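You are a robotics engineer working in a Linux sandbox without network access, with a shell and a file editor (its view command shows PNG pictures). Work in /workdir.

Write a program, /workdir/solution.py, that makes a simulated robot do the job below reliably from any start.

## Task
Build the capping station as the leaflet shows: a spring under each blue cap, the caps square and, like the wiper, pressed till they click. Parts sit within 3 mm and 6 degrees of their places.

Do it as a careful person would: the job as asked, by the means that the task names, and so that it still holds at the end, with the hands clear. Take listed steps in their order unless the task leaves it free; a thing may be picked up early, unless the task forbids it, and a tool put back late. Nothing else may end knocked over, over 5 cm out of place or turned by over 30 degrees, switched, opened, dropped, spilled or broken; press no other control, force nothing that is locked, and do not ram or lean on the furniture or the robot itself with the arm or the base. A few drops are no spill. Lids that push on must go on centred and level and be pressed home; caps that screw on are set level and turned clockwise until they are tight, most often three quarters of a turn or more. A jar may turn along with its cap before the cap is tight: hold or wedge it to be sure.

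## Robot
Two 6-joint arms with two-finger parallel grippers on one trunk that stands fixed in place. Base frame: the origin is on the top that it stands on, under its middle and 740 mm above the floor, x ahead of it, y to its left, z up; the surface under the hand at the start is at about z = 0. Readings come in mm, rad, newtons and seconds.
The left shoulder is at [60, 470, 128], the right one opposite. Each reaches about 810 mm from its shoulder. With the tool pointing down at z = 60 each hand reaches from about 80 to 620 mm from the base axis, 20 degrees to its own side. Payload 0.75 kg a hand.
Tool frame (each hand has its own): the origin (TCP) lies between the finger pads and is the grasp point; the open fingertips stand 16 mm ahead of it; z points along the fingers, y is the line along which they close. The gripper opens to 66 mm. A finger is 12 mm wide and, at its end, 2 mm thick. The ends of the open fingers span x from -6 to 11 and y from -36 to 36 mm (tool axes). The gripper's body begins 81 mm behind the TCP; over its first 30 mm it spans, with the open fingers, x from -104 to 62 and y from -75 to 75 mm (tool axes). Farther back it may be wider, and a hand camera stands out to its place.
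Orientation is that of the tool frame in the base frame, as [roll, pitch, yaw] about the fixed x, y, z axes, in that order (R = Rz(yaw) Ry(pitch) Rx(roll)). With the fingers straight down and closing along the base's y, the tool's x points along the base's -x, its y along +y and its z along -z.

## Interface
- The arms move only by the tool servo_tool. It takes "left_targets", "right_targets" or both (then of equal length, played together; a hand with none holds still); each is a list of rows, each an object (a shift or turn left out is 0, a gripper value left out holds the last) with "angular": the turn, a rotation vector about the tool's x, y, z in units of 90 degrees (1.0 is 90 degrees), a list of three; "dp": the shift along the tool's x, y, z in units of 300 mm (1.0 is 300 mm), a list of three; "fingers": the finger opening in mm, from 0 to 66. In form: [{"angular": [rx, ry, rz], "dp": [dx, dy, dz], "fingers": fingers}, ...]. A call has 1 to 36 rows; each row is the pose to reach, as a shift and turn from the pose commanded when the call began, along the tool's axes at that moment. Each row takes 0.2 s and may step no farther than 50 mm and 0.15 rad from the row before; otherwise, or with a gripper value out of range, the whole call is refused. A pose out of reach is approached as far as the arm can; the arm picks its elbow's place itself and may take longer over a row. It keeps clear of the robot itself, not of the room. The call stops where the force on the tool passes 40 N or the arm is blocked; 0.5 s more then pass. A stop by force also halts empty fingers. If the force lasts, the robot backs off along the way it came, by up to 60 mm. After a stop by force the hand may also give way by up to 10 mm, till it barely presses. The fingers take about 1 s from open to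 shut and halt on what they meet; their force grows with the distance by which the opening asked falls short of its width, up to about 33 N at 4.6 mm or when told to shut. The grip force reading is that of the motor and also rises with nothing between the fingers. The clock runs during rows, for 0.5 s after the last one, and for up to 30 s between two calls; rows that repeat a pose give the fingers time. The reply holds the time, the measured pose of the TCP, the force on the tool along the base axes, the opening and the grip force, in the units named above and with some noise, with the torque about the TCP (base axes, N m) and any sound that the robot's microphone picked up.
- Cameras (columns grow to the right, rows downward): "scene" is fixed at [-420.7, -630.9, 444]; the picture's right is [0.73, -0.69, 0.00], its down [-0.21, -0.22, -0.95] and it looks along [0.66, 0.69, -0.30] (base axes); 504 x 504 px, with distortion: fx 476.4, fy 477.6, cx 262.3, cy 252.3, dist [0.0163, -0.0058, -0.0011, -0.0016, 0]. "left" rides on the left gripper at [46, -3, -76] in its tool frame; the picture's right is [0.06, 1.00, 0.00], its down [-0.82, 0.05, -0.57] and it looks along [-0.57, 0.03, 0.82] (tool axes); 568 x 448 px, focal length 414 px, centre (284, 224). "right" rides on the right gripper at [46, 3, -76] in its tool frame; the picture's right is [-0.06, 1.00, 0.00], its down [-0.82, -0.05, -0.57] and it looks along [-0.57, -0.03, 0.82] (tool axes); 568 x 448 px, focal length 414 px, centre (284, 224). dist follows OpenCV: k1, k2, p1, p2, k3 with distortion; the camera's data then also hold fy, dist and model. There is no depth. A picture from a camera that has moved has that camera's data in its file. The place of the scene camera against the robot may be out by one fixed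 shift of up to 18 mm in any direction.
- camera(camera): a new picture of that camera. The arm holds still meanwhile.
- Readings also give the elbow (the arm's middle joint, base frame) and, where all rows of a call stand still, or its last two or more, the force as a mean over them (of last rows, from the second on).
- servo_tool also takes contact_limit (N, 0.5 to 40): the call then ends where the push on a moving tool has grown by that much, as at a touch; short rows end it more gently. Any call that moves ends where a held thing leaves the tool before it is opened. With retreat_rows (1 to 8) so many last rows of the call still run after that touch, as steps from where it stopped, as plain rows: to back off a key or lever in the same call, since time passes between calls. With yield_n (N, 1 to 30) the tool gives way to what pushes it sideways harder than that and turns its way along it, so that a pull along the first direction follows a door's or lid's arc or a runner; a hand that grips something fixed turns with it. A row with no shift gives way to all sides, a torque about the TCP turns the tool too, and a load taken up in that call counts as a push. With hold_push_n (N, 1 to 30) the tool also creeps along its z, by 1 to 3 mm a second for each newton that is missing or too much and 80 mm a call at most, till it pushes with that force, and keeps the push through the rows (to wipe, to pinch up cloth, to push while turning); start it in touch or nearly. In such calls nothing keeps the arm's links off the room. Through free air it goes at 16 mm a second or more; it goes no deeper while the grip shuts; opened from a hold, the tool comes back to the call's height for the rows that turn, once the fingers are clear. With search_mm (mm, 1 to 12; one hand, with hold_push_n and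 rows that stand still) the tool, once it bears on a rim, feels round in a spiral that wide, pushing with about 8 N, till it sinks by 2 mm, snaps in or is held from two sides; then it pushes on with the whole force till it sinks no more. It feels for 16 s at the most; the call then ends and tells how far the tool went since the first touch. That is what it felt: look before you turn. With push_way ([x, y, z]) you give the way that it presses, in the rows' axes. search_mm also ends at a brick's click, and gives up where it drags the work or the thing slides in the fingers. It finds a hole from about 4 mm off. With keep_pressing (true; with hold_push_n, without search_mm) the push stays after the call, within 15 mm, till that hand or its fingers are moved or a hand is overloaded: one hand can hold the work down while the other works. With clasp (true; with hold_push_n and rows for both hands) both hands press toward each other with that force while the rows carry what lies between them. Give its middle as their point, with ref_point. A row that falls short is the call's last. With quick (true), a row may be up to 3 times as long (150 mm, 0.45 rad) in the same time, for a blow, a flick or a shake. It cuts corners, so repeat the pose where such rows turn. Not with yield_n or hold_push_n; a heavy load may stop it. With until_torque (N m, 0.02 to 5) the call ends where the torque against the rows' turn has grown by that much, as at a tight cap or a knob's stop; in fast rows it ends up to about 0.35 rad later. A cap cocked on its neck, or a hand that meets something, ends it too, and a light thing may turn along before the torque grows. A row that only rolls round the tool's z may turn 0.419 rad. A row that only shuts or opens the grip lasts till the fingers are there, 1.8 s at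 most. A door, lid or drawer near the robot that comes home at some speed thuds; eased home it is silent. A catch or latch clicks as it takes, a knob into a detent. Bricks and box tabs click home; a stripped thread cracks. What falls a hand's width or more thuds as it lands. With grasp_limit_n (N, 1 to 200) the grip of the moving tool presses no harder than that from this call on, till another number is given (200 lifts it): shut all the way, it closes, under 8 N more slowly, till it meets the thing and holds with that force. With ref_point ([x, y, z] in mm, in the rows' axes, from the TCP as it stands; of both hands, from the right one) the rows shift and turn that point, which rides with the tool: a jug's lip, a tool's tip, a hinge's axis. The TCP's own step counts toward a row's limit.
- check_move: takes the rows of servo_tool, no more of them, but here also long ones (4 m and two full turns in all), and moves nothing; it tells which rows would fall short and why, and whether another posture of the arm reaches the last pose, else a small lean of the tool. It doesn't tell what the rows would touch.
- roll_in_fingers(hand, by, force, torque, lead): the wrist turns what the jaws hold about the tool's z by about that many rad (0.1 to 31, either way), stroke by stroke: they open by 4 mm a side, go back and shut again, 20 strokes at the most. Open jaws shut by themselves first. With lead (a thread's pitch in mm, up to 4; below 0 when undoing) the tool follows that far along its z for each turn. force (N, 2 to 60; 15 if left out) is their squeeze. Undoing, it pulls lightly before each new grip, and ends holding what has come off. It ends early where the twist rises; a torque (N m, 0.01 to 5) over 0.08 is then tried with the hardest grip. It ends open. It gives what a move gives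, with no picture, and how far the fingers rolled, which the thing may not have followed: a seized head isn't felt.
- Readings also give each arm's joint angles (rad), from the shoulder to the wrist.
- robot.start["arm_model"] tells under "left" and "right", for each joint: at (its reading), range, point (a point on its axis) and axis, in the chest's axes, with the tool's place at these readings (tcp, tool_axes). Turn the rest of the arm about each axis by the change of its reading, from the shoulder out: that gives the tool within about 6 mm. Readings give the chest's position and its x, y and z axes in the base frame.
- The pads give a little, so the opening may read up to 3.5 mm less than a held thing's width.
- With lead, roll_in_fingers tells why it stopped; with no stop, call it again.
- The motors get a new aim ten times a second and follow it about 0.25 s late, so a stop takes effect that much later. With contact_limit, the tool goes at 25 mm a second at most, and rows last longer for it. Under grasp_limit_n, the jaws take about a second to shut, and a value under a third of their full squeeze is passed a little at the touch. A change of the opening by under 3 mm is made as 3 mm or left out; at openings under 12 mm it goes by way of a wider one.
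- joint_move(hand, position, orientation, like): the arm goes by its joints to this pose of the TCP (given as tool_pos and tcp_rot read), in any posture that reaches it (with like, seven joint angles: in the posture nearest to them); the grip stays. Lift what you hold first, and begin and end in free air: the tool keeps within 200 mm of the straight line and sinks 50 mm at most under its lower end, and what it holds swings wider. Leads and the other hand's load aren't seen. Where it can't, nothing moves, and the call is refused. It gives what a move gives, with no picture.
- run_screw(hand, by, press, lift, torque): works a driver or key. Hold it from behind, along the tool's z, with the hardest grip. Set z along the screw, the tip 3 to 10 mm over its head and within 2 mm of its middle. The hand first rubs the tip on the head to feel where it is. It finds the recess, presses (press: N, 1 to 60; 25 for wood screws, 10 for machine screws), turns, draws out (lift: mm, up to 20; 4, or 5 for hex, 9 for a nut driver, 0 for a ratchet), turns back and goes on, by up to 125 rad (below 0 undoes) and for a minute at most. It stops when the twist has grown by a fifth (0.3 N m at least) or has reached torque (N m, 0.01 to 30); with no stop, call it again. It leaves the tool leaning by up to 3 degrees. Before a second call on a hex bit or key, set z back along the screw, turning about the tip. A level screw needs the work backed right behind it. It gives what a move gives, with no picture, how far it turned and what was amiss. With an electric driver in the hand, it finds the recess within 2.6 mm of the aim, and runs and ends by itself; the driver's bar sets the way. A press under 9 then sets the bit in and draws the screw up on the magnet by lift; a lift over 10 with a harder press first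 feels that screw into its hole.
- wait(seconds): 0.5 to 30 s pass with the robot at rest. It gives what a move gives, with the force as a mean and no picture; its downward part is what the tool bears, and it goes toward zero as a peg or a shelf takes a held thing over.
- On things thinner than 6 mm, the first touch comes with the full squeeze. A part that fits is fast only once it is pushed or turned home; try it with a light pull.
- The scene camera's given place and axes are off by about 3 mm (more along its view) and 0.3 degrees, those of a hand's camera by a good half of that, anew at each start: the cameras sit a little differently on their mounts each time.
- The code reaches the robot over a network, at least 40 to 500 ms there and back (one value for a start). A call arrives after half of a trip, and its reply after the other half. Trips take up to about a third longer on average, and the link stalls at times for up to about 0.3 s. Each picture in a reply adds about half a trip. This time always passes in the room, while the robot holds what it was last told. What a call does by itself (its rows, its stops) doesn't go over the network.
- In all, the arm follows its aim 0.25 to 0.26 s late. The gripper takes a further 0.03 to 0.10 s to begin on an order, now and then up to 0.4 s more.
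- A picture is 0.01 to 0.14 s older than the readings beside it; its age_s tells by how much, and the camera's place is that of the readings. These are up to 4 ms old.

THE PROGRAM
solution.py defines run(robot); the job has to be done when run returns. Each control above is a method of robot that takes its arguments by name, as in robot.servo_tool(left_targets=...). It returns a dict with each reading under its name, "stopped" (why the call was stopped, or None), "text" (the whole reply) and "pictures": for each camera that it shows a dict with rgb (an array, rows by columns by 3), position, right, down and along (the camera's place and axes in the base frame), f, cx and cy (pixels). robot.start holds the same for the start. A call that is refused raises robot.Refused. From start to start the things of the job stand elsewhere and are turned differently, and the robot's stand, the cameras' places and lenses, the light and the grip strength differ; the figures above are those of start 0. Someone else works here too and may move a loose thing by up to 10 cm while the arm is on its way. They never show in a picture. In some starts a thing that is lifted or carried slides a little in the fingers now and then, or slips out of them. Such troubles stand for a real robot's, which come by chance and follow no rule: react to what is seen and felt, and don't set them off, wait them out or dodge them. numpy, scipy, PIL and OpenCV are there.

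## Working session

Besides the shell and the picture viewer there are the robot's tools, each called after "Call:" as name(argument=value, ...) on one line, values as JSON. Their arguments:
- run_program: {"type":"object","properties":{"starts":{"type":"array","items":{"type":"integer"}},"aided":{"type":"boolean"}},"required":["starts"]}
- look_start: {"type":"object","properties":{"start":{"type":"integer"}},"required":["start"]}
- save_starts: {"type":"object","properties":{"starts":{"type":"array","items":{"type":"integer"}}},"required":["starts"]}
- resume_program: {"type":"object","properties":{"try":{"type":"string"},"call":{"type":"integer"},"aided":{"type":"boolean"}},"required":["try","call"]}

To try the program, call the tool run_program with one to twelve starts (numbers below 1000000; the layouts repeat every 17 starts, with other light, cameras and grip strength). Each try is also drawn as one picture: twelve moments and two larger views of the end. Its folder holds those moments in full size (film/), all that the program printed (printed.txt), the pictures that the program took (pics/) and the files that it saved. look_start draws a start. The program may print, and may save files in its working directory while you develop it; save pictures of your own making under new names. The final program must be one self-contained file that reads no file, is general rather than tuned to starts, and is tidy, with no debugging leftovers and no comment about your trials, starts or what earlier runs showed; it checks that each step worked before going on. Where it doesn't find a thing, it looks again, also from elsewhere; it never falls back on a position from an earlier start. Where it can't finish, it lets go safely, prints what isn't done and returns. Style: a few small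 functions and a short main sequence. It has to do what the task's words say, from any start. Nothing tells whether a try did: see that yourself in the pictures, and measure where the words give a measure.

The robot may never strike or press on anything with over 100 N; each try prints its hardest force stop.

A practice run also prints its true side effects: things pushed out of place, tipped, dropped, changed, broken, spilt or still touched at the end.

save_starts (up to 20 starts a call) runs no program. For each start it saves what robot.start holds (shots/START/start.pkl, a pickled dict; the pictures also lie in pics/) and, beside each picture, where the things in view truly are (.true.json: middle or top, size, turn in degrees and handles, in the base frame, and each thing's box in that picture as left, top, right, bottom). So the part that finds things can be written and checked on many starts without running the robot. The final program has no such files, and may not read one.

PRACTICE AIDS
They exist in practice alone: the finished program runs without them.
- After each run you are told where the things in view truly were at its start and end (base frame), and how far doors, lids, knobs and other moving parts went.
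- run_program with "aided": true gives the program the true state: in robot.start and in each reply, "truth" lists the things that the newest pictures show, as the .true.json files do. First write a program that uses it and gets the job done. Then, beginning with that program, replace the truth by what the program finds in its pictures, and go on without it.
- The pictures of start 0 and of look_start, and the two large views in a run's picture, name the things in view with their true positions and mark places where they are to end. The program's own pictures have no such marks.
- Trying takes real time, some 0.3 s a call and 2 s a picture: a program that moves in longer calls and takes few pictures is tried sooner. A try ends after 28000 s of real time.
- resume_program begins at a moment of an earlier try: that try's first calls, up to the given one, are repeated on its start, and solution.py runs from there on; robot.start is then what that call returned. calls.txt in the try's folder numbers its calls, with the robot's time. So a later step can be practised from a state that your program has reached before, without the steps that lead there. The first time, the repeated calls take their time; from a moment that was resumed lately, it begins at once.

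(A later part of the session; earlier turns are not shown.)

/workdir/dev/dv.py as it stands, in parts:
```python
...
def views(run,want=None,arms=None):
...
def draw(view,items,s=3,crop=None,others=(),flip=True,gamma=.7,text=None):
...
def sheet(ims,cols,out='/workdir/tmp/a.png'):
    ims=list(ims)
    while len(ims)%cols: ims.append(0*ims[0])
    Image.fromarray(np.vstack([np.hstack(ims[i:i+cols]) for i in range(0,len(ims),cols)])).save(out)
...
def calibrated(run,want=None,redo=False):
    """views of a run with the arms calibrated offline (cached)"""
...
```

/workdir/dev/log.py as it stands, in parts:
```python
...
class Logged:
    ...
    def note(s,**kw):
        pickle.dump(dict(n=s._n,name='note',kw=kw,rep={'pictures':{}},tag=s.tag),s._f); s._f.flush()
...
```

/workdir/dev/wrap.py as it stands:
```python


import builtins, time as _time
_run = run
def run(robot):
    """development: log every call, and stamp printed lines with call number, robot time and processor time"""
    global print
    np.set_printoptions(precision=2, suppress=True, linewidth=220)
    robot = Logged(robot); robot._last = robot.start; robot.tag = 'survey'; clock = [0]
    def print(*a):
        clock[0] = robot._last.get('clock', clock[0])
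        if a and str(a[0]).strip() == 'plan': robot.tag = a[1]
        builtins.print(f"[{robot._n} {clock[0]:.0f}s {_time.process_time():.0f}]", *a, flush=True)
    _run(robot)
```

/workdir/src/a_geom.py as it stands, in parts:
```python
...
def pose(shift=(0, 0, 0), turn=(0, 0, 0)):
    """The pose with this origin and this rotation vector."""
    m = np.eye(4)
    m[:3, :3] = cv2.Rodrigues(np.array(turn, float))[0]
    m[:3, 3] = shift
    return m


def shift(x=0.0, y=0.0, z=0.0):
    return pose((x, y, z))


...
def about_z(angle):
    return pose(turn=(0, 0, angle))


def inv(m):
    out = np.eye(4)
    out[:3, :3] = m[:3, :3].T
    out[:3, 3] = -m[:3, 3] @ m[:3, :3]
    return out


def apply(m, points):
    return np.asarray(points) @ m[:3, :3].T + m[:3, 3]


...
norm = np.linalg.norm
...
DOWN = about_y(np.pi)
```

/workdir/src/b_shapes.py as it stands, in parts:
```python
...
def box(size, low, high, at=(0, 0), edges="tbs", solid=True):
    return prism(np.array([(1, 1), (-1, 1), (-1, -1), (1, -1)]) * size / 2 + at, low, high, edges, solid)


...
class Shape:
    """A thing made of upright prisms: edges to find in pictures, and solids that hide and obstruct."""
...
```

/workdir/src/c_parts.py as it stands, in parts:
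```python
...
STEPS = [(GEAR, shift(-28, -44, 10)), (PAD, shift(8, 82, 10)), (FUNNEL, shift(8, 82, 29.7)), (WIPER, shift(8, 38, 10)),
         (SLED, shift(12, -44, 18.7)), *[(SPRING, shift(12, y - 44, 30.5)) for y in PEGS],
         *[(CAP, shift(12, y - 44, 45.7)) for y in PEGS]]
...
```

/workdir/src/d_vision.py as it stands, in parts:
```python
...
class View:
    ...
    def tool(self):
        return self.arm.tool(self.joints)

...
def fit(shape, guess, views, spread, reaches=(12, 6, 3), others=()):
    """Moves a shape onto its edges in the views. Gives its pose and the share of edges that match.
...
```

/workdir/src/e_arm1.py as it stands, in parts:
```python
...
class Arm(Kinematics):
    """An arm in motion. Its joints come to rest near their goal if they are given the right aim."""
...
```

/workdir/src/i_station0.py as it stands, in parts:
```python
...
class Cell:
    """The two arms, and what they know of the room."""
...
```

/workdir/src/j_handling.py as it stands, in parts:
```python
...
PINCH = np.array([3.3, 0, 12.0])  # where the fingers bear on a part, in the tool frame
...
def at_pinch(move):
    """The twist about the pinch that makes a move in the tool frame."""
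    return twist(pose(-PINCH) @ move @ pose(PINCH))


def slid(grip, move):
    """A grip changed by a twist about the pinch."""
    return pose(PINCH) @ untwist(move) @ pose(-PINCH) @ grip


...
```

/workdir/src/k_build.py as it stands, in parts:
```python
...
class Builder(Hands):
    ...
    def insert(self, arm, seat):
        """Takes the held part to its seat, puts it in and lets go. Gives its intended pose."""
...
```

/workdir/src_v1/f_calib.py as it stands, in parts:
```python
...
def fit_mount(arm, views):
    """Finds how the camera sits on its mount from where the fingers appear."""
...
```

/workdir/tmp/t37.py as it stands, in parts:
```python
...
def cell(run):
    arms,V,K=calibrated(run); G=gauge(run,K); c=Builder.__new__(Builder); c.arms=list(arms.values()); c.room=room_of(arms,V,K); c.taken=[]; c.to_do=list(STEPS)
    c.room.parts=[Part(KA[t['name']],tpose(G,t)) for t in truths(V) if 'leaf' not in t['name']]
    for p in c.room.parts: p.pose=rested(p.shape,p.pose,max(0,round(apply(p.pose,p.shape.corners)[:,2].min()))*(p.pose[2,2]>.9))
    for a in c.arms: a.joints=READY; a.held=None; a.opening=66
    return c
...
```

View /workdir/tmp/a.png

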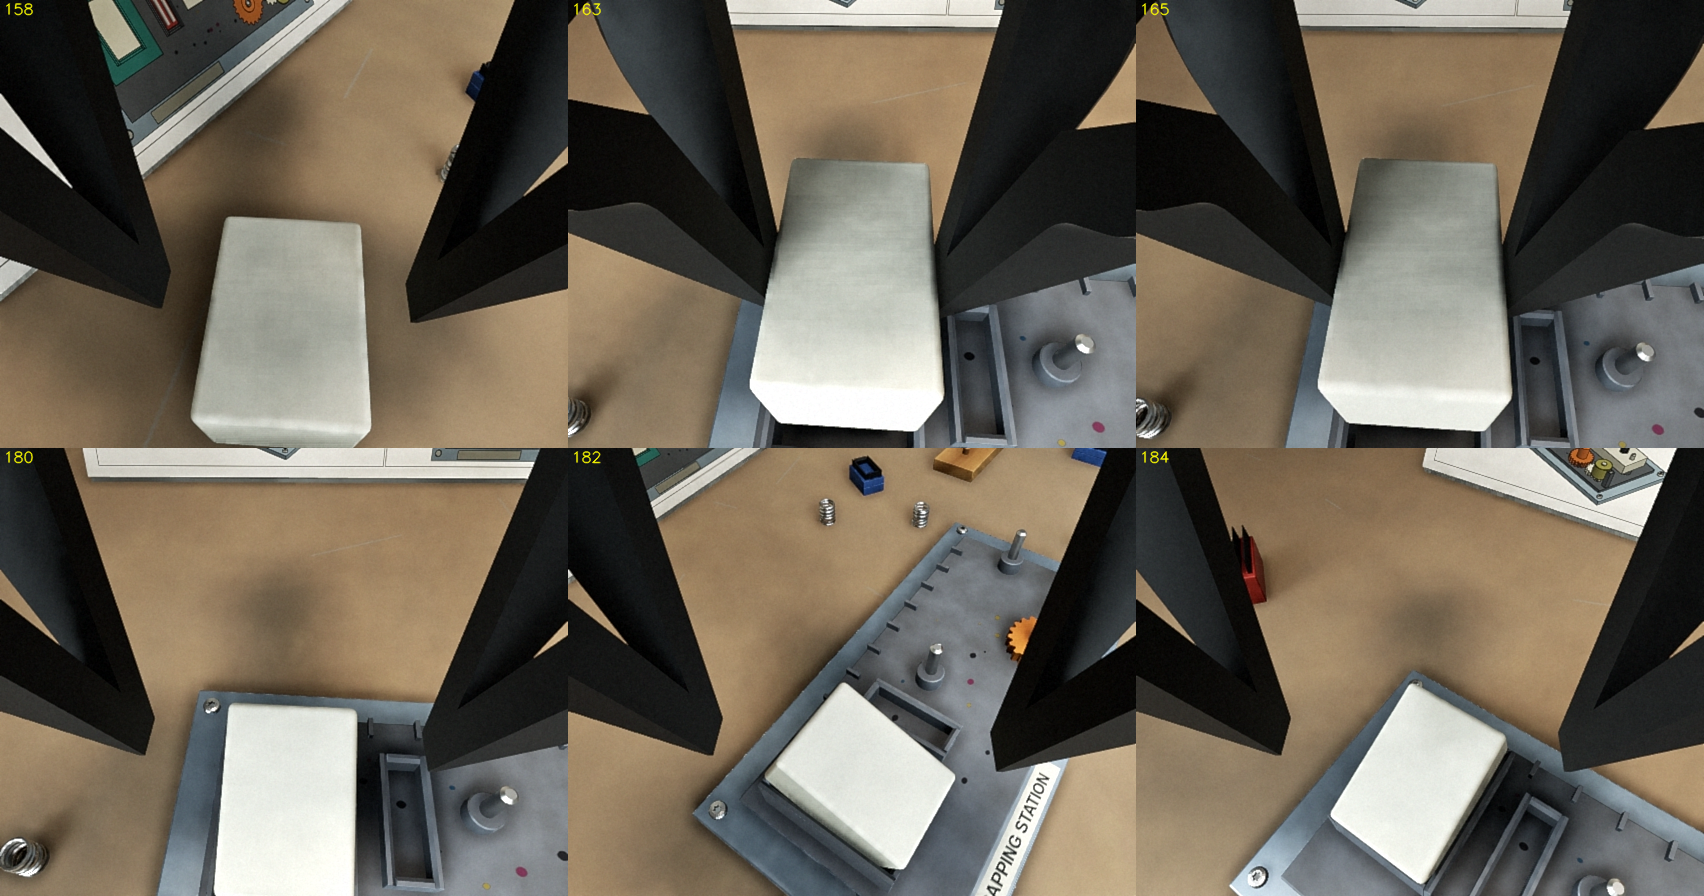

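```bash
cd /workdir && export OMP_NUM_THREADS=1 OPENBLAS_NUM_THREADS=1 && grep -n -i "squeez\|soft\|squash" src_v1/*.py | head; grep -v "is it\|settle" runs/020_start14/printed.txt | cut -c1-160 | sed -n '14,140p'; for r in 016_start0 016_start3 016_start7 016_start2; do grep -i -A8 "pad" runs/$r/printed.txt | grep -i "hand\|grasp" | head -3; done
```

```text
src_v1/c_parts.py:28:    def __init__(self, name, colour, shape, widths, height=0, depth=0, round_=False, clicks=False, squeeze=200):
src_v1/c_parts.py:30:        self.round, self.clicks, self.squeeze = round_, clicks, squeeze
src_v1/c_parts.py:39:PAD = Kind("pad", WHITE, Shape([box((55.9, 39.9), 0, 32.4)]), dict(y=40), 26.5, 18.5, squeeze=6)
src_v1/e_arm1.py:95:    def fingers(self, opening, squeeze=200):
src_v1/e_arm1.py:96:        self.send([self.aim], opening, grasp_limit_n=squeeze)
src_v1/f_calib.py:61:        self.values = least_squares(self.misses, self.values, loss="soft_l1", f_scale=2, max_nfev=25, ftol=1e-4).x
src_v1/j_handling.py:94:        arm.fingers(0, part.kind.squeeze)
[129 0s 47]     nothing at [248.46  35.57  10.  ]
[135 0s 49]     inspected spring 0.81 [  63.41 -124.76    7.7 ] [-0.  0.  1.] 2
[135 0s 52]     plan spring False right [304.12 -53.79  10.  ] 12 30 1.2 0
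[138 0s 52]     see spring 0.7 [0.38 0.21 0.06 0.01 0.   0.51]
[141 480s 53]     see spring 0.78 [-0.03 -0.72 -0.06 -0.03 -0.04  1.15]
[143 486s 53]     at grasp [-0.19 -0.62  0.29 -0.12 -0.19 -0.02] opening 10.3
[146 486s 54]     in hand 0.9 [ -0.04   0.23  -0.62   0.62 -12.06   0.06] [0.54 0.9  0.63 0.58 0.76 0.6  0.6  0.59 0.65] 10.3
[148 486s 54]     in hand 0.85 [-0.08 -0.4  -0.24 -1.4   0.55 -0.3 ] [0.85 0.76 0.84 0.79 0.81 0.5  0.71 0.92 0.56] 10.3
[158 486s 55]     inspected spring 0.8 [121.1  -31.51   7.7 ] [ 0. -0.  1.] 2
[158 486s 56]     plan gear True right [ 126.28 -289.78    0.  ] 15 33 0.9 0
[160 486s 56]     see gear 0.97 [ 0.15 -0.14 -0.81 -0.01  0.04 -0.12]
[165 552s 57]     see gear 0.99 [ 0.28  0.14 -0.31 -0.01 -0.01  0.2 ]
[167 558s 57]     at grasp [-0.49 -0.06  0.26 -0.06 -0.14  0.05] opening 13.2
[170 558s 57]     in hand 0.91 [ 0.3  -0.02 -0.03 -0.41 -0.12 -0.93] [0.91 0.35 0.51 0.82 0.53 0.54 0.52 0.51 0.43] 13.2
[170 558s 57]     station 0.68 [-0.13 -0.04  0.13  0.03 -0.02 -0.  ]
[175 583s 57]     down 15.5 [-0.01  0.1  15.88] 0.9 False
[176 585s 57]     down 11.0 [ 0.02 -0.28 10.99] 0.9 False
[177 587s 57]     down 6.5 [ 0.11 -0.34  6.4 ] 1.7 False
[178 589s 57]     down 2.0 [-0.03 -0.21  1.81] 0.8 False
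[179 592s 57]     down -3 [ 0.04 -0.31 -0.99] 7.0 False
[184 592s 57]     check 0.98 [-0.1   0.23 -0.99 -0.06  0.01  1.68]
[184 592s 57]     plan pad True left [386.36 119.95   0.  ] 40 58 1.0 0
[187 592s 58]     see pad 0.97 [-0.11 -0.17  0.27 -0.03 -0.2  -0.07]
[187 592s 58]     strays [Hint(colour=((0.28, -9, -2), (9, -0.42, 9)), spot=array([419.44, 127.73,  10.  ]), size=17.74513816833496)]
[191 592s 59]     nothing at [419.44 127.73  10.  ]
[191 592s 59] Trying again: the pad or something beside it has moved
[199 592s 67]     inspected pad 0.92 [386.62 120.09  16.2 ] [ 0. -0.  1.] 2
[199 592s 67]     plan pad True left [386.62 120.09   0.  ] 40 58 1.2 0
[201 592s 67]     see pad 0.95 [-0.12 -0.17  0.59  0.01  0.11 -0.11]
[204 659s 67]     see pad 0.87 [ 0.12  0.75 -0.02 -0.   -0.11  0.24]
[206 666s 68]     at grasp [ 0.24  0.35  0.55  0.23  0.14 -0.03] opening 36.5
[209 666s 68]     in hand 0.54 [-0.65 -1.03 -0.71 -0.49  0.07 -0.41] [0.54 0.32 0.32 0.36 0.26 0.31 0.41 0.22 0.32] 34.6
[209 666s 68]     station 0.83 [ 0.56  0.41 -0.54 -0.04  0.    0.23]
[213 687s 68]     down 15.0 [-0.48  0.3  15.15] 1.9 False
[214 690s 68]     down 10.5 [-0.49  0.11 11.36] 1.4 False
[215 692s 68]     down 6.0 [-0.56  0.2   5.39] 0.4 False
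[216 694s 68]     down 1.5 [-0.47  0.11  1.5 ] 0.5 False
[217 696s 68]     down -3 [-0.34 -0.89  0.18] 8.4 False
[222 696s 68]     check 0.96 [-0.82  0.57  0.83  0.56  0.47 -0.33]
[222 696s 68]     plan funnel True left [257.09 228.65   0.  ] 47 65 1.6 0
[224 696s 68]     see funnel 0.85 [-0.44  0.3  -0.74  0.02 -0.24 -0.23]
[226 715s 69]     see funnel 0.8 [-0.76  0.56  0.1   0.01 -0.09  0.19]
[228 723s 69]     at grasp [ 0.63  0.31  0.81  0.01  0.2  -0.44] opening 46.2
[231 723s 69]     in hand 0.68 [ 0.32  0.02 -0.69  0.04 -0.06  0.13] [0.68 0.5  0.4  0.45 0.43 0.4  0.42 0.39 0.26] 46.2
[231 723s 69]     station 0.85 [ 0.13  0.2  -0.09 -0.02 -0.01  0.02]
[234 744s 69]     down 11.0 [ 0.12 -0.01 10.73] 0.8 False
[235 746s 69]     down 6.5 [ 0.14 -0.51  6.84] 1.1 False
[236 748s 69]     down 2.0 [ 0.05 -0.11  2.46] 1.3 False
[237 750s 69]     down -3 [-0.19  0.45 -0.26] 10.5 False
[242 750s 69]     check 0.88 [ 0.23  0.29 -0.26  0.43 -0.26 -0.  ]
[242 750s 69]     plan wiper True left [179.4  282.48   0.3 ] 40 58 1.0 0
[244 750s 69]     see wiper 0.81 [-0.13 -0.44 -0.57 -0.19 -0.03 -0.08]
[248 772s 70]     see wiper 0.88 [ 0.34 -0.35 -0.49  0.05  0.06 -0.06]
[250 779s 70]     at grasp [ 0.12  0.7   1.27 -0.15 -0.12 -0.31] opening 38.9
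[253 779s 70]     in hand 0.71 [-0.28  0.06 -0.42 -0.03  0.6   0.02] [0.71 0.22 0.5  0.43 0.31 0.55 0.35 0.46 0.43] 38.9
[253 779s 70]     station 0.66 [-0.21 -0.42 -0.12  0.21 -0.01  0.05]
[256 800s 70]     down 5.5 [ 0.01 -0.41  4.34] 1.5 False
[257 802s 70]     down 1.0 [-0.07 -0.54  0.38] 1.9 False
[258 804s 70]     down -3 [ 0.19 -0.67 -0.73] 7.5 False
[259 806s 70]     press 10 [281.32  60.88  38.83] 13.5 False
[260 808s 71]     press 14 [281.42  60.67  37.85] 16.6 True
[265 808s 71]     check 0.81 [-0.26 -0.14 -0.17 -0.51  0.23 -0.13]
[265 808s 71]     plan sled True left [386.89 324.92   0.  ] 40 58 2.0 0
[267 808s 71]     see sled 0.91 [-0.56  0.46  1.    0.07 -0.03 -0.06]
[270 829s 71]     see sled 0.93 [ 0.02 -0.49  0.1  -0.05 -0.04 -0.05]
[272 837s 71]     at grasp [ 0.02  0.88 -0.77  0.11 -0.29 -0.21] opening 39.1
[276 837s 72]     in hand 0.84 [ 0.45 -0.11  0.75  0.3  -0.04 -0.17] [0.84 0.31 0.35 0.84 0.35 0.32 0.48 0.3  0.26] 39.1
[276 837s 72]     station 0.77 [-0.19 -0.82  0.34  0.03  0.12  0.15]
[282 870s 72]     down 15.0 [-0.24  0.55 13.38] 0.7 False
[283 872s 72]     down 10.5 [-0.    0.43  9.87] 1.9 False
[284 874s 72]     down 6.0 [-0.31  0.64  5.88] 0.8 False
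[285 876s 72]     down 1.5 [-0.11  0.53  1.68] 1.0 False
[286 879s 72]     down -3 [-0.31  0.19 -0.03] 9.1 False
[291 879s 72]     check 0.91 [-0.32  0.87  1.14  0.27 -0.08  0.01]
[291 879s 74]     plan spring True left [121.1  -31.51   0.  ] 12 30 2.0 0
[293 879s 75]     see spring 0.45 [-0.59  0.17  0.1  -0.   -0.01  0.39]
[293 879s 75]     strays []
[293 879s 75] Trying again: the spring or something beside it has moved
[304 879s 76]     inspected spring 0.81 [120.78 -31.12   7.7 ] [-0.  0.  1.] 2
[304 879s 79]     plan spring True left [120.78 -31.12   0.  ] 12 30 2.0 0
[308 879s 79]     see spring 0.65 [-0.03  0.03  0.11  0.02 -0.09 -0.16]
[310 958s 80]     see spring 0.59 [ 0.43  0.58 -0.24 -0.02 -0.01 -0.66]
[312 964s 80]     at grasp [-1.51 -1.59 -1.04  0.55 -0.43 -0.22] opening 10.3
[315 964s 80]     in hand 0.79 [-0.24  0.07  0.44  1.16  0.11  0.  ] [0.79 0.68 0.75 0.51 0.71 0.67 0.59 0.66 0.64] 10.3
[315 964s 80]     station 0.76 [-0.33  0.46  0.27  0.06 -0.14  0.06]
[319 987s 80]     down 18.5 [ 0.35  0.41 19.15] 1.1 False
[320 989s 80]     down 14.0 [ 0.42  0.14 14.55] 1.0 False
[321 991s 80]     down 9.5 [0.16 0.46 9.27] 1.2 False
[322 993s 80]     down 5.0 [0.12 0.4  5.28] 1.4 False
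[323 996s 80]     down 0.5 [0.25 0.23 0.69] 0.7 False
[324 998s 80]     down -3 [-0.13  0.41 -1.12] 8.3 False
[329 998s 80]     check 0.64 [-0.47  0.21  0.15  1.58 -0.22  0.22]
[329 998s 82]     plan spring True right [ 355.76 -296.33    0.  ] 12 30 1.8 0
[332 998s 82]     see spring 0.74 [-0.33  0.03 -0.08  0.06  0.    1.13]
[336 1027s 82]     see spring 0.8 [ 0.06  0.14 -0.09 -0.   -0.01  0.45]
[338 1033s 83]     at grasp [ 0.35  0.13 -0.05  0.03  0.03  0.22] opening 10.3
[341 1033s 83]     in hand 0.76 [-0.81 -0.11  0.25 -0.85 -2.64  0.01] [0.76 0.82 0.67 0.74 0.85 0.76 0.64 0.8  0.61] 10.3
[341 1033s 83]     station 0.73 [-0.12 -0.28 -0.09  0.09 -0.18  0.03]
[346 1059s 83]     down 18.5 [-0.21 -0.37 18.43] 1.6 False
[347 1061s 83]     down 14.0 [ 0.43 -0.12 13.13] 1.0 False
[348 1063s 83]     down 9.5 [ 0.15 -0.41  9.93] 0.8 False
[349 1065s 83]     down 5.0 [ 0.11 -0.12  4.94] 0.6 False
[350 1067s 83]     down 0.5 [ 0.04 -0.25  1.64] 1.5 False
[351 1069s 83]     down -3 [-0.18 -0.24  0.04] 8.5 False
[356 1069s 83]     check 0.92 [ 0.4   0.87  0.53  1.72 -0.17  0.22]
[356 1069s 84]     plan spring True right [  63.41 -124.76    0.  ] 12 30 1.8 0
[358 1069s 84]     see spring 0.81 [ 0.13  0.52 -0.03  0.05 -0.07  0.21]
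[361 1090s 84]     see spring 0.8 [ 0.17 -0.33 -0.02  0.06 -0.13  0.38]
[363 1096s 84]     at grasp [ 0.91 -0.11  1.33 -0.19 -0.06 -0.17] opening 10.9
[366 1096s 85]     in hand 0.72 [ 0.04 -0.2  -0.27 -0.26  0.69 -0.01] [0.72 0.75 0.85 0.84 0.81 0.66 0.74 0.84 0.57] 10.9
[366 1096s 85]     station 0.72 [-0.06  0.3  -0.   -0.02 -0.32 -0.03]
[370 1119s 85]     down 18.5 [ 0.59 -0.45 20.86] 4.5 False
[371 1121s 85]     down 14.0 [ 0.27 -0.32 14.66] 1.7 False
[372 1123s 85]     down 9.5 [-0.3  -0.14  9.97] 1.1 False
[373 1125s 85]     down 5.0 [-0.3  -0.07  5.77] 1.5 False
[374 1127s 85]     down 0.5 [-0.12 -0.1   1.08] 0.9 False
[375 1129s 85]     down -3 [ 0.08 -0.3  -0.01] 7.1 False
[380 1129s 85]     check 0.8 [-0.18 -0.31  1.41 -0.69  0.34 -0.56]
[380 1129s 86]     plan spring False right [ 425.64 -221.96    6.08] 12 30 9.3 33
[383 1129s 86]     see spring 0.73 [-0.06 -0.26  1.33  2.53 -0.03 -0.  ]
[386 1158s 86]     see spring 0.67 [-0.04  0.08 -0.64 -1.44 -0.01 -0.  ]
[388 1164s 87]     at grasp [-1.24 -0.37  0.57 -0.11 -0.13 -0.33] opening 10.1
[392 1164s 87]     in hand 0.6 [-0.29  0.05  0.33  0.29  1.34 -0.42] [0.6  0.68 0.51 0.67 0.66 0.47 0.51 0.47 0.39] 10.1
[404 1164s 89]     inspected spring 0.75 [153.87  14.93   7.7 ] [0. 0. 1.] 2
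[404 1164s 90]     plan spring True right [153.87  14.93   0.  ] 12 30 1.8 0
[408 1164s 90]     see spring 0.75 [-1.59 -0.07 -0.12 -0.02  0.05 -0.01]
[410 1245s 90]     see spring 0.8 [ 1.61  0.37 -0.3   0.04  0.03  0.19]
   at grasp [ 0.47  0.57  1.03 -0.12  0.05  0.2 ]
   at grasp [ 0.35 -0.96 -0.85 -0.08  0.05 -0.06]
   in hand 0.44 [ 0.16  0.61 -0.07  0.7  -0.54 -0.02]
   at grasp [0.28 0.26 1.15 0.1  0.24 0.04]
   in hand 0.37 [-0.36 -0.01 -0.09 -0.13  1.81 -0.16]
   at grasp [ 0.68 -0.99 -0.15 -0.06  0.03 -0.22]
   in hand 0.58 [-1.06 -1.23 -0.73 -0.61  0.63 -0.1 ]
```

```bash
cd /workdir && export OMP_NUM_THREADS=1 OPENBLAS_NUM_THREADS=1 && cat >> dev/wrap.py <<'EOF'


_look = Arm.look
_cell = Cell.__init__
def _cell_init(self, robot):
    _cell(self, robot); Arm.cell = self
Cell.__init__ = _cell_init
def _noting_look(arm):
    """development: note the program's beliefs beside each picture"""
    import sys
    room, held = arm.cell.room, arm.held
    arm.robot.note(by=sys._getframe(1).f_code.co_name, hand=arm.hand, arm={k: getattr(arm, k) for k in ('base', 'offsets', 'mount', 'given_mount', 'tint')},
                   plate=room.plate and room.plate.pose, held=held and (held.part.kind.name, held.part.grip, held.grip, held.width),
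                   parts=[(p.kind.name, p.pose) for p in room.parts], done=len(STEPS) - len(arm.cell.to_do))
    return _look(arm)
Arm.look = _noting_look
EOF
cat > tmp/t42.py <<'EOF'
# pad in hand: which box fits?
import sys; sys.path.insert(0,'/workdir/dev')
from dv import *
ims=[]
for run,ns in (('020_start0',(163,)),('020_start14',(208,)),('016_start3',None),('016_start7',None),('016_start2',None)):
    arms,V=views(run)
    v=[v for v in V if (v.n in ns if ns else v.tag=='pad' and 30<v.opening<39)][0]; a=v.arm
    sv=[u for u in V if u.arm is a and u.opening>65][:7]; a.opening=sv[0].opening; fit_mount(a,sv)
    grip=min((pose(PINCH)@DOWN@about_z(k)@shift(z=-26.5) for k in (0,)),key=lambda g:0)
    print(run,v.opening)
    for w in (v.opening-1,v.opening,v.opening+1,v.opening+2,v.opening+3,40):
        sh=Shape([box((55.9,w),0,32.4)]); f,m=fit(sh,v.tool@grip,[v],(.8,.8,1.2,.02,.05,.02),(12,8,4,3))
        print('  ',round(w,1),round(m,2),at_pinch(inv(v.tool)@f@inv(grip))*(1,1,1,57,57,57))
        if w==v.opening+1: ims.append(draw(v,[(sh,f)],2,700,gamma=1.6))
sheet(ims,3)
EOF
python tmp/t42.py
```

```text
020_start0 34.2
   33.2 0.32 [-0.52 -0.98 -0.93 -0.7   0.55 -0.92]
   34.2 0.4 [-0.79  0.28 -4.24  0.13  2.05 -0.73]
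   35.2 0.38 [-0.12  0.29 -2.24  0.16  0.45 -0.57]
   36.2 0.47 [-0.06  0.13 -1.    0.09 -0.49 -0.11]
   37.2 0.42 [-0.46  0.18  1.11  0.27 -0.14 -0.1 ]
   40 0.38 [-0.2  -0.62  3.29 -0.29 -1.43  0.16]
020_start14 34.6
   33.6 0.82 [ 0.1  -0.4  -0.35 -0.49  0.04 -0.36]
   34.6 0.81 [ 0.06  0.05 -0.26  0.07  0.14 -0.23]
   35.6 0.72 [-0.29  0.05  1.4   1.75  0.23 -0.11]
   36.6 0.7 [-0.7   0.21  3.75  0.25  0.5  -0.16]
   37.6 0.68 [ 0.01 -1.26 -0.06 -0.2   0.1  -0.08]
   40 0.73 [-0.08 -2.29  0.46 -1.23  0.14 -0.09]
016_start3 34.8
   33.8 0.82 [ 0.19 -0.49 -1.11 -0.4  -0.56 -0.28]
   34.8 0.91 [ 0.19  0.02 -1.15 -0.07 -0.54 -0.15]
   35.8 0.79 [-0.18  0.07  0.81  0.11 -0.32 -0.15]
   36.8 0.53 [-1.51  0.13  2.68  1.71  2.25  0.13]
   37.8 0.65 [-0.24 -0.81  1.21 -0.15 -0.33 -0.13]
   40 0.52 [ 0.11  0.18 -0.87  0.21 -0.48 -0.17]
016_start7 34.8
   33.8 0.36 [ 0.93 -0.19 -0.27 -0.08 -1.68  0.28]
   34.8 0.36 [ 0.76 -0.13  0.65  0.11 -2.01  0.71]
   35.8 0.33 [ 0.8   0.48  0.06  0.51 -2.21  0.81]
   36.8 0.37 [ 0.8   0.83  0.58  0.78 -1.81  1.  ]
   37.8 0.32 [ 0.89 -1.46 -0.08 -1.1  -1.75 -0.38]
   40 0.36 [ 0.93 -0.62  0.46 -0.58 -1.08  0.03]Traceback (most recent call last):
  File "/workdir/tmp/t42.py", line 7, in <module>
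    v=[v for v in V if (v.n in ns if ns else v.tag=='pad' and 30<v.opening<39)][0]; a=v.arm
      ~~~~~~~~~~~~~~~~~~~~~~~~~~~~~~~~~~~~~~~~~~~~~~~~~~~~~~~~~~~~~~~~~~~~~~~~~^^^
IndexError: list index out of range
```

```bash
cd /workdir && export OMP_NUM_THREADS=1 OPENBLAS_NUM_THREADS=1 && sed -i "s/,('016_start2',None)//; s/sheet(ims,3)/sheet(ims,2)/" tmp/t42.py && python tmp/t42.py > /dev/null && echo done
```

```text
done
```

View /workdir/tmp/a.png

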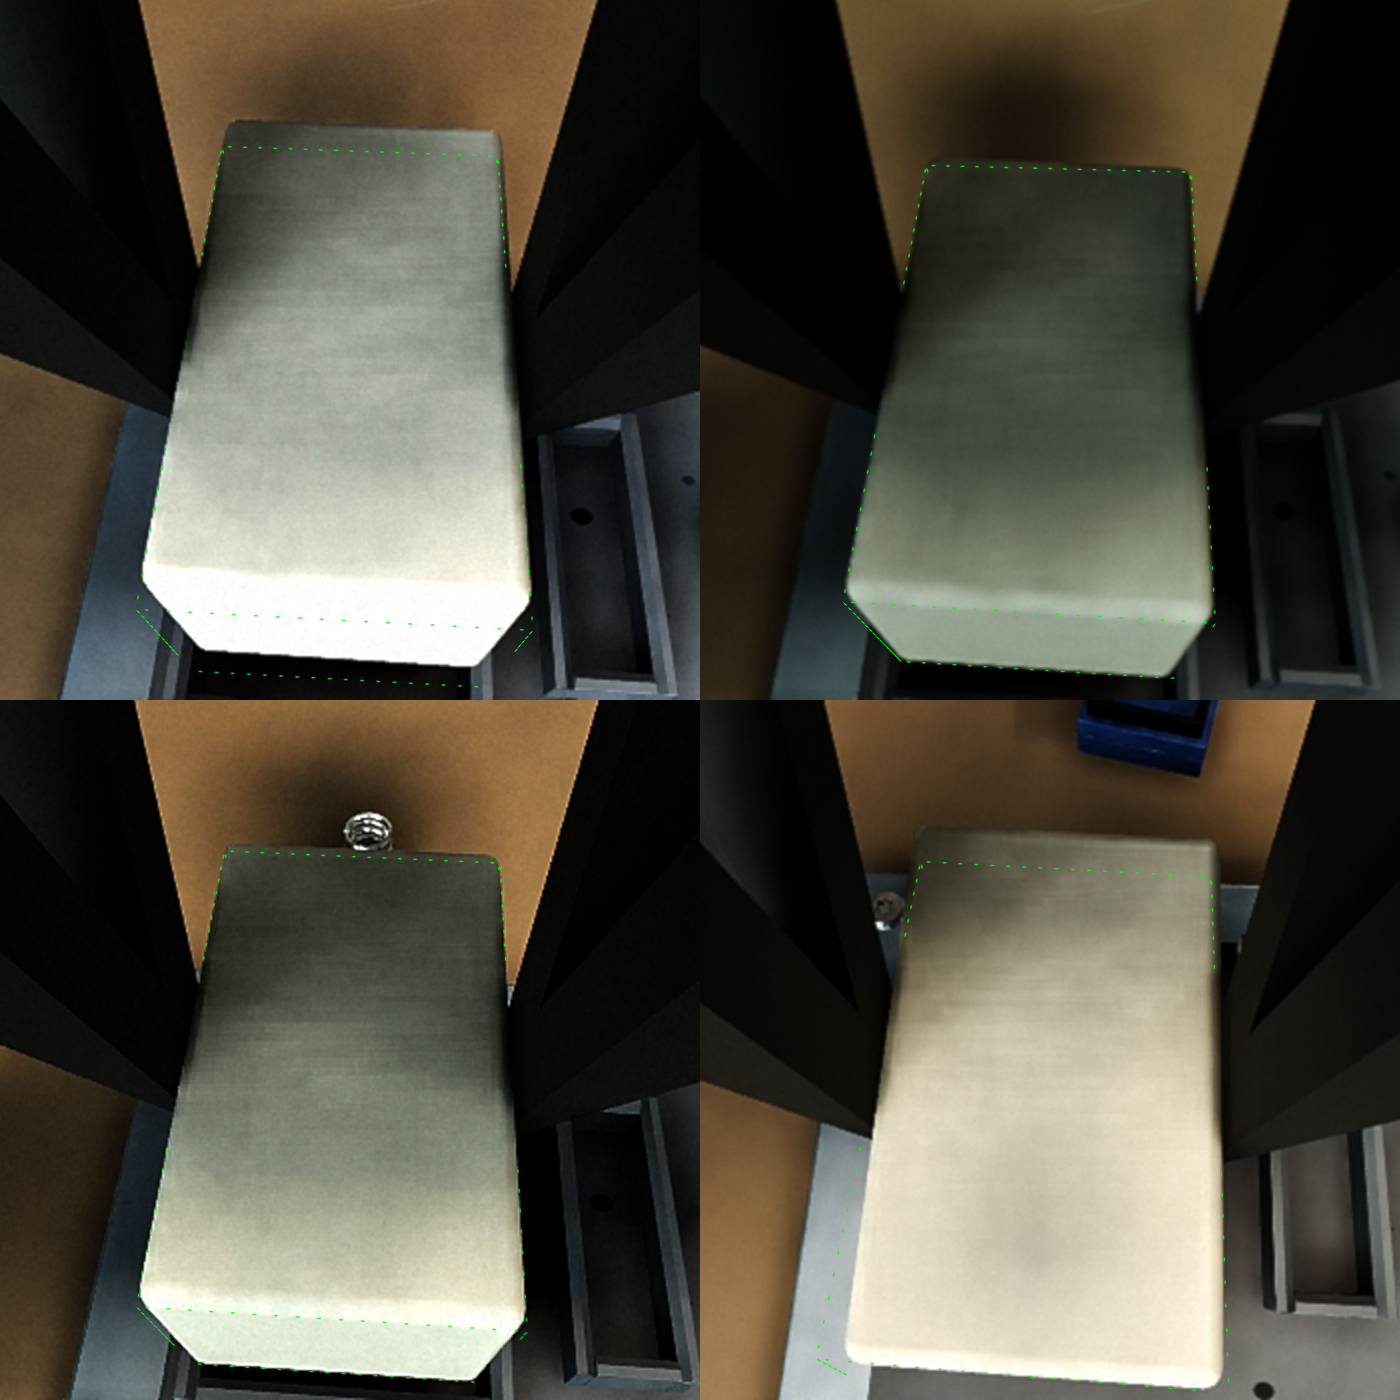

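```bash
cd /workdir && export OMP_NUM_THREADS=1 OPENBLAS_NUM_THREADS=1 && cat > tmp/t43.py <<'EOF'
import sys; sys.path.insert(0,'/workdir/dev')
from dv import *
import dv
_v=dv.views
def vv(run,*a,**k):
    arms,V=_v(run,*a,**k)
    for i,v in enumerate(V): v.tag='survey' if i<14 else 'plate' if i<28 else 'x'
    return arms,V
dv.views=vv
for run in ('020_start0','020_start14'):
  arms,V,K=dv.calibrated(run); print(K['plate'][:3,3])
  G=K['plate']@inv(shift(277.5,25.3))
  for v in V:
    if v.opening>50 or v.tag!='x': continue
    T=[t for t in v.truth if norm(np.array(t['centre'])-v.tool[:3,3])<40]
    for t in sorted(T,key=lambda t:norm(np.array(t['centre'])-v.tool[:3,3]))[:1]:
        print(run,v.n,round(v.opening,1),t['name'],'centre in tool',apply(inv(v.tool)@G,t['centre']),'tilt',t['tilt'],'tool z',v.tool[:3,2],v.tool[2,3].round(1))
    if 33<v.opening<37:
        sh=Shape([box((55.9,v.opening),0,32.4)]); grip=pose(PINCH)@DOWN@shift(z=-26.5)
        R=[fit(sh,v.tool@slid(grip,(dx,0,dz,0,0,0)),[v],(3,.8,3,.02,.1,.02),(12,8,4,3)) for dx in (-5,0,5) for dz in(-5,0,5)]
        for f,m in sorted(R,key=lambda r:-r[1])[:2]: print('     ',round(m,2),at_pinch(inv(v.tool)@f@inv(grip))*(1,1,1,57,57,57))
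EOF
python tmp/t43.py
```

```text
[274.    23.12   0.  ]
020_start0 136 33.0 lift gear centre in tool [ 1.86 -0.8  33.77] tilt 0 tool z [ 0.  0. -1.] 44.8
020_start0 141 13.4 lift gear centre in tool [ 2.49 -0.42 14.72] tilt 1 tool z [-0.01  0.01 -1.  ] 71.7
020_start0 163 34.2 waste ink pad centre in tool [ 2.73  0.3  16.17] tilt 1 tool z [-0.   -0.01 -1.  ] 87.2
      0.75 [-2.4   0.06 -4.75 -0.57  1.37 -0.53]
      0.74 [-2.41  0.06 -4.73 -0.58  1.4  -0.54]
020_start0 165 34.2 waste ink pad centre in tool [ 2.01 -0.65 16.01] tilt 1 tool z [-0.03 -0.01 -1.  ] 93.9
      0.76 [-2.42  0.03 -4.78 -0.22  1.42 -0.49]
      0.75 [-2.5   0.05 -4.73 -0.33  1.55 -0.53]
[273.76  27.28   0.  ]
020_start14 140 30.0 cap spring centre in tool [ 4.64 -0.2  30.73] tilt 0 tool z [ 0.  0. -1.] 48.7
020_start14 145 10.3 cap spring centre in tool [ 2.46  0.91 12.38] tilt 0 tool z [-0.   -0.01 -1.  ] 66.4
020_start14 147 10.3 cap spring centre in tool [ 3.06  0.18 12.03] tilt 12 tool z [-0.11 -0.18 -0.98] 66.1
020_start14 164 33.0 lift gear centre in tool [ 3.68  1.45 34.22] tilt 0 tool z [ 0.  0. -1.] 45.2
020_start14 169 13.2 lift gear centre in tool [ 4.25  0.47 15.63] tilt 1 tool z [-0.   -0.02 -1.  ] 70.5
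020_start14 208 34.6 waste ink pad centre in tool [ 3.51 -0.71 20.97] tilt 0 tool z [ 0.  0. -1.] 86.0
      0.84 [-0.38 -0.04 -0.32  0.01  0.24 -0.18]
      0.8 [-1.57 -0.   -0.14 -0.84  3.12 -0.12]
020_start14 230 46.2 spittoon funnel centre in tool [ 5.02 -0.12  6.45] tilt 0 tool z [ 0. -0. -1.] 84.5
020_start14 252 38.9 nozzle wiper centre in tool [ 4.16 -0.73 12.13] tilt 0 tool z [-0.  0. -1.] 65.1
020_start14 275 39.1 cap sled centre in tool [ 4.36 -0.51  3.28] tilt 0 tool z [-0.    0.01 -1.  ] 71.2
020_start14 309 30.0 cap spring centre in tool [ 2.54 -0.21 32.29] tilt 0 tool z [-0. -0. -1.] 40.3
020_start14 314 10.3 cap spring centre in tool [ 1.81 -0.55 12.37] tilt 0 tool z [ 0.    0.01 -1.  ] 92.4
020_start14 335 30.0 cap spring centre in tool [ 4.19 -0.5  31.32] tilt 0 tool z [ 0. -0. -1.] 39.3
020_start14 340 10.3 cap spring centre in tool [ 2.5   0.95 13.68] tilt 1 tool z [-0.   -0.01 -1.  ] 89.7
020_start14 360 30.0 cap spring centre in tool [ 4.37  1.06 31.88] tilt 0 tool z [ 0.  0. -1.] 39.9
020_start14 365 10.9 cap spring centre in tool [ 4.6   0.27 14.99] tilt 1 tool z [ 0.   -0.01 -1.  ] 92.0
020_start14 385 29.4 cap spring centre in tool [-1.95 -0.15 32.66] tilt 90 tool z [ 0.53  0.15 -0.84] 34.4
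020_start14 391 10.1 cap spring centre in tool [-3.83  0.52 14.04] tilt 7 tool z [-0.37  0.65 -0.66] 63.3
020_start14 409 30.0 cap spring centre in tool [ 2.72 -0.1  29.02] tilt 0 tool z [-0.  0. -1.] 37.0
020_start14 414 10.7 cap spring centre in tool [ 3.2   0.42 12.2 ] tilt 1 tool z [ 0.    0.01 -1.  ] 91.2
020_start14 416 10.7 cap spring centre in tool [ 3.44  1.02 12.58] tilt 13 tool z [-0.08 -0.22 -0.97] 92.4
020_start14 436 46.0 nozzle cap centre in tool [ 5.11 -0.58 31.66] tilt 0 tool z [-0.  0. -1.] 40.7
020_start14 441 27.5 nozzle cap centre in tool [ 4.35  1.36 12.79] tilt 1 tool z [-0.   -0.01 -1.  ] 88.8
020_start14 454 46.0 nozzle cap centre in tool [ 3.53  1.63 32.14] tilt 0 tool z [ 0.  0. -1.] 41.2
020_start14 459 27.5 nozzle cap centre in tool [ 3.2   0.18 13.18] tilt 0 tool z [-0.  0. -1.] 90.2
020_start14 462 27.5 nozzle cap centre in tool [ 2.55 -0.17 12.49] tilt 6 tool z [ 0.    0.12 -0.99] 90.1
020_start14 465 27.5 nozzle cap centre in tool [ 4.08  0.6  12.1 ] tilt 1 tool z [-0.01  0.01 -1.  ] 90.1
020_start14 479 46.0 nozzle cap centre in tool [ 3.63 -2.46 31.96] tilt 0 tool z [ 0.  0. -1.] 41.0
020_start14 485 27.5 nozzle cap centre in tool [ 3.62  0.47 13.07] tilt 0 tool z [ 0.  0. -1.] 92.1
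020_start14 497 46.0 nozzle cap centre in tool [ 2.64  1.69 32.47] tilt 0 tool z [ 0.  0. -1.] 41.5
020_start14 502 27.5 nozzle cap centre in tool [ 2.42  0.68 12.79] tilt 0 tool z [-0. -0. -1.] 90.8
020_start14 505 27.5 nozzle cap centre in tool [ 1.64 -0.23 12.73] tilt 7 tool z [-0.01  0.13 -0.99] 88.4
020_start14 508 27.5 nozzle cap centre in tool [ 2.61  0.22 12.19] tilt 1 tool z [ 0.    0.01 -1.  ] 91.2
```

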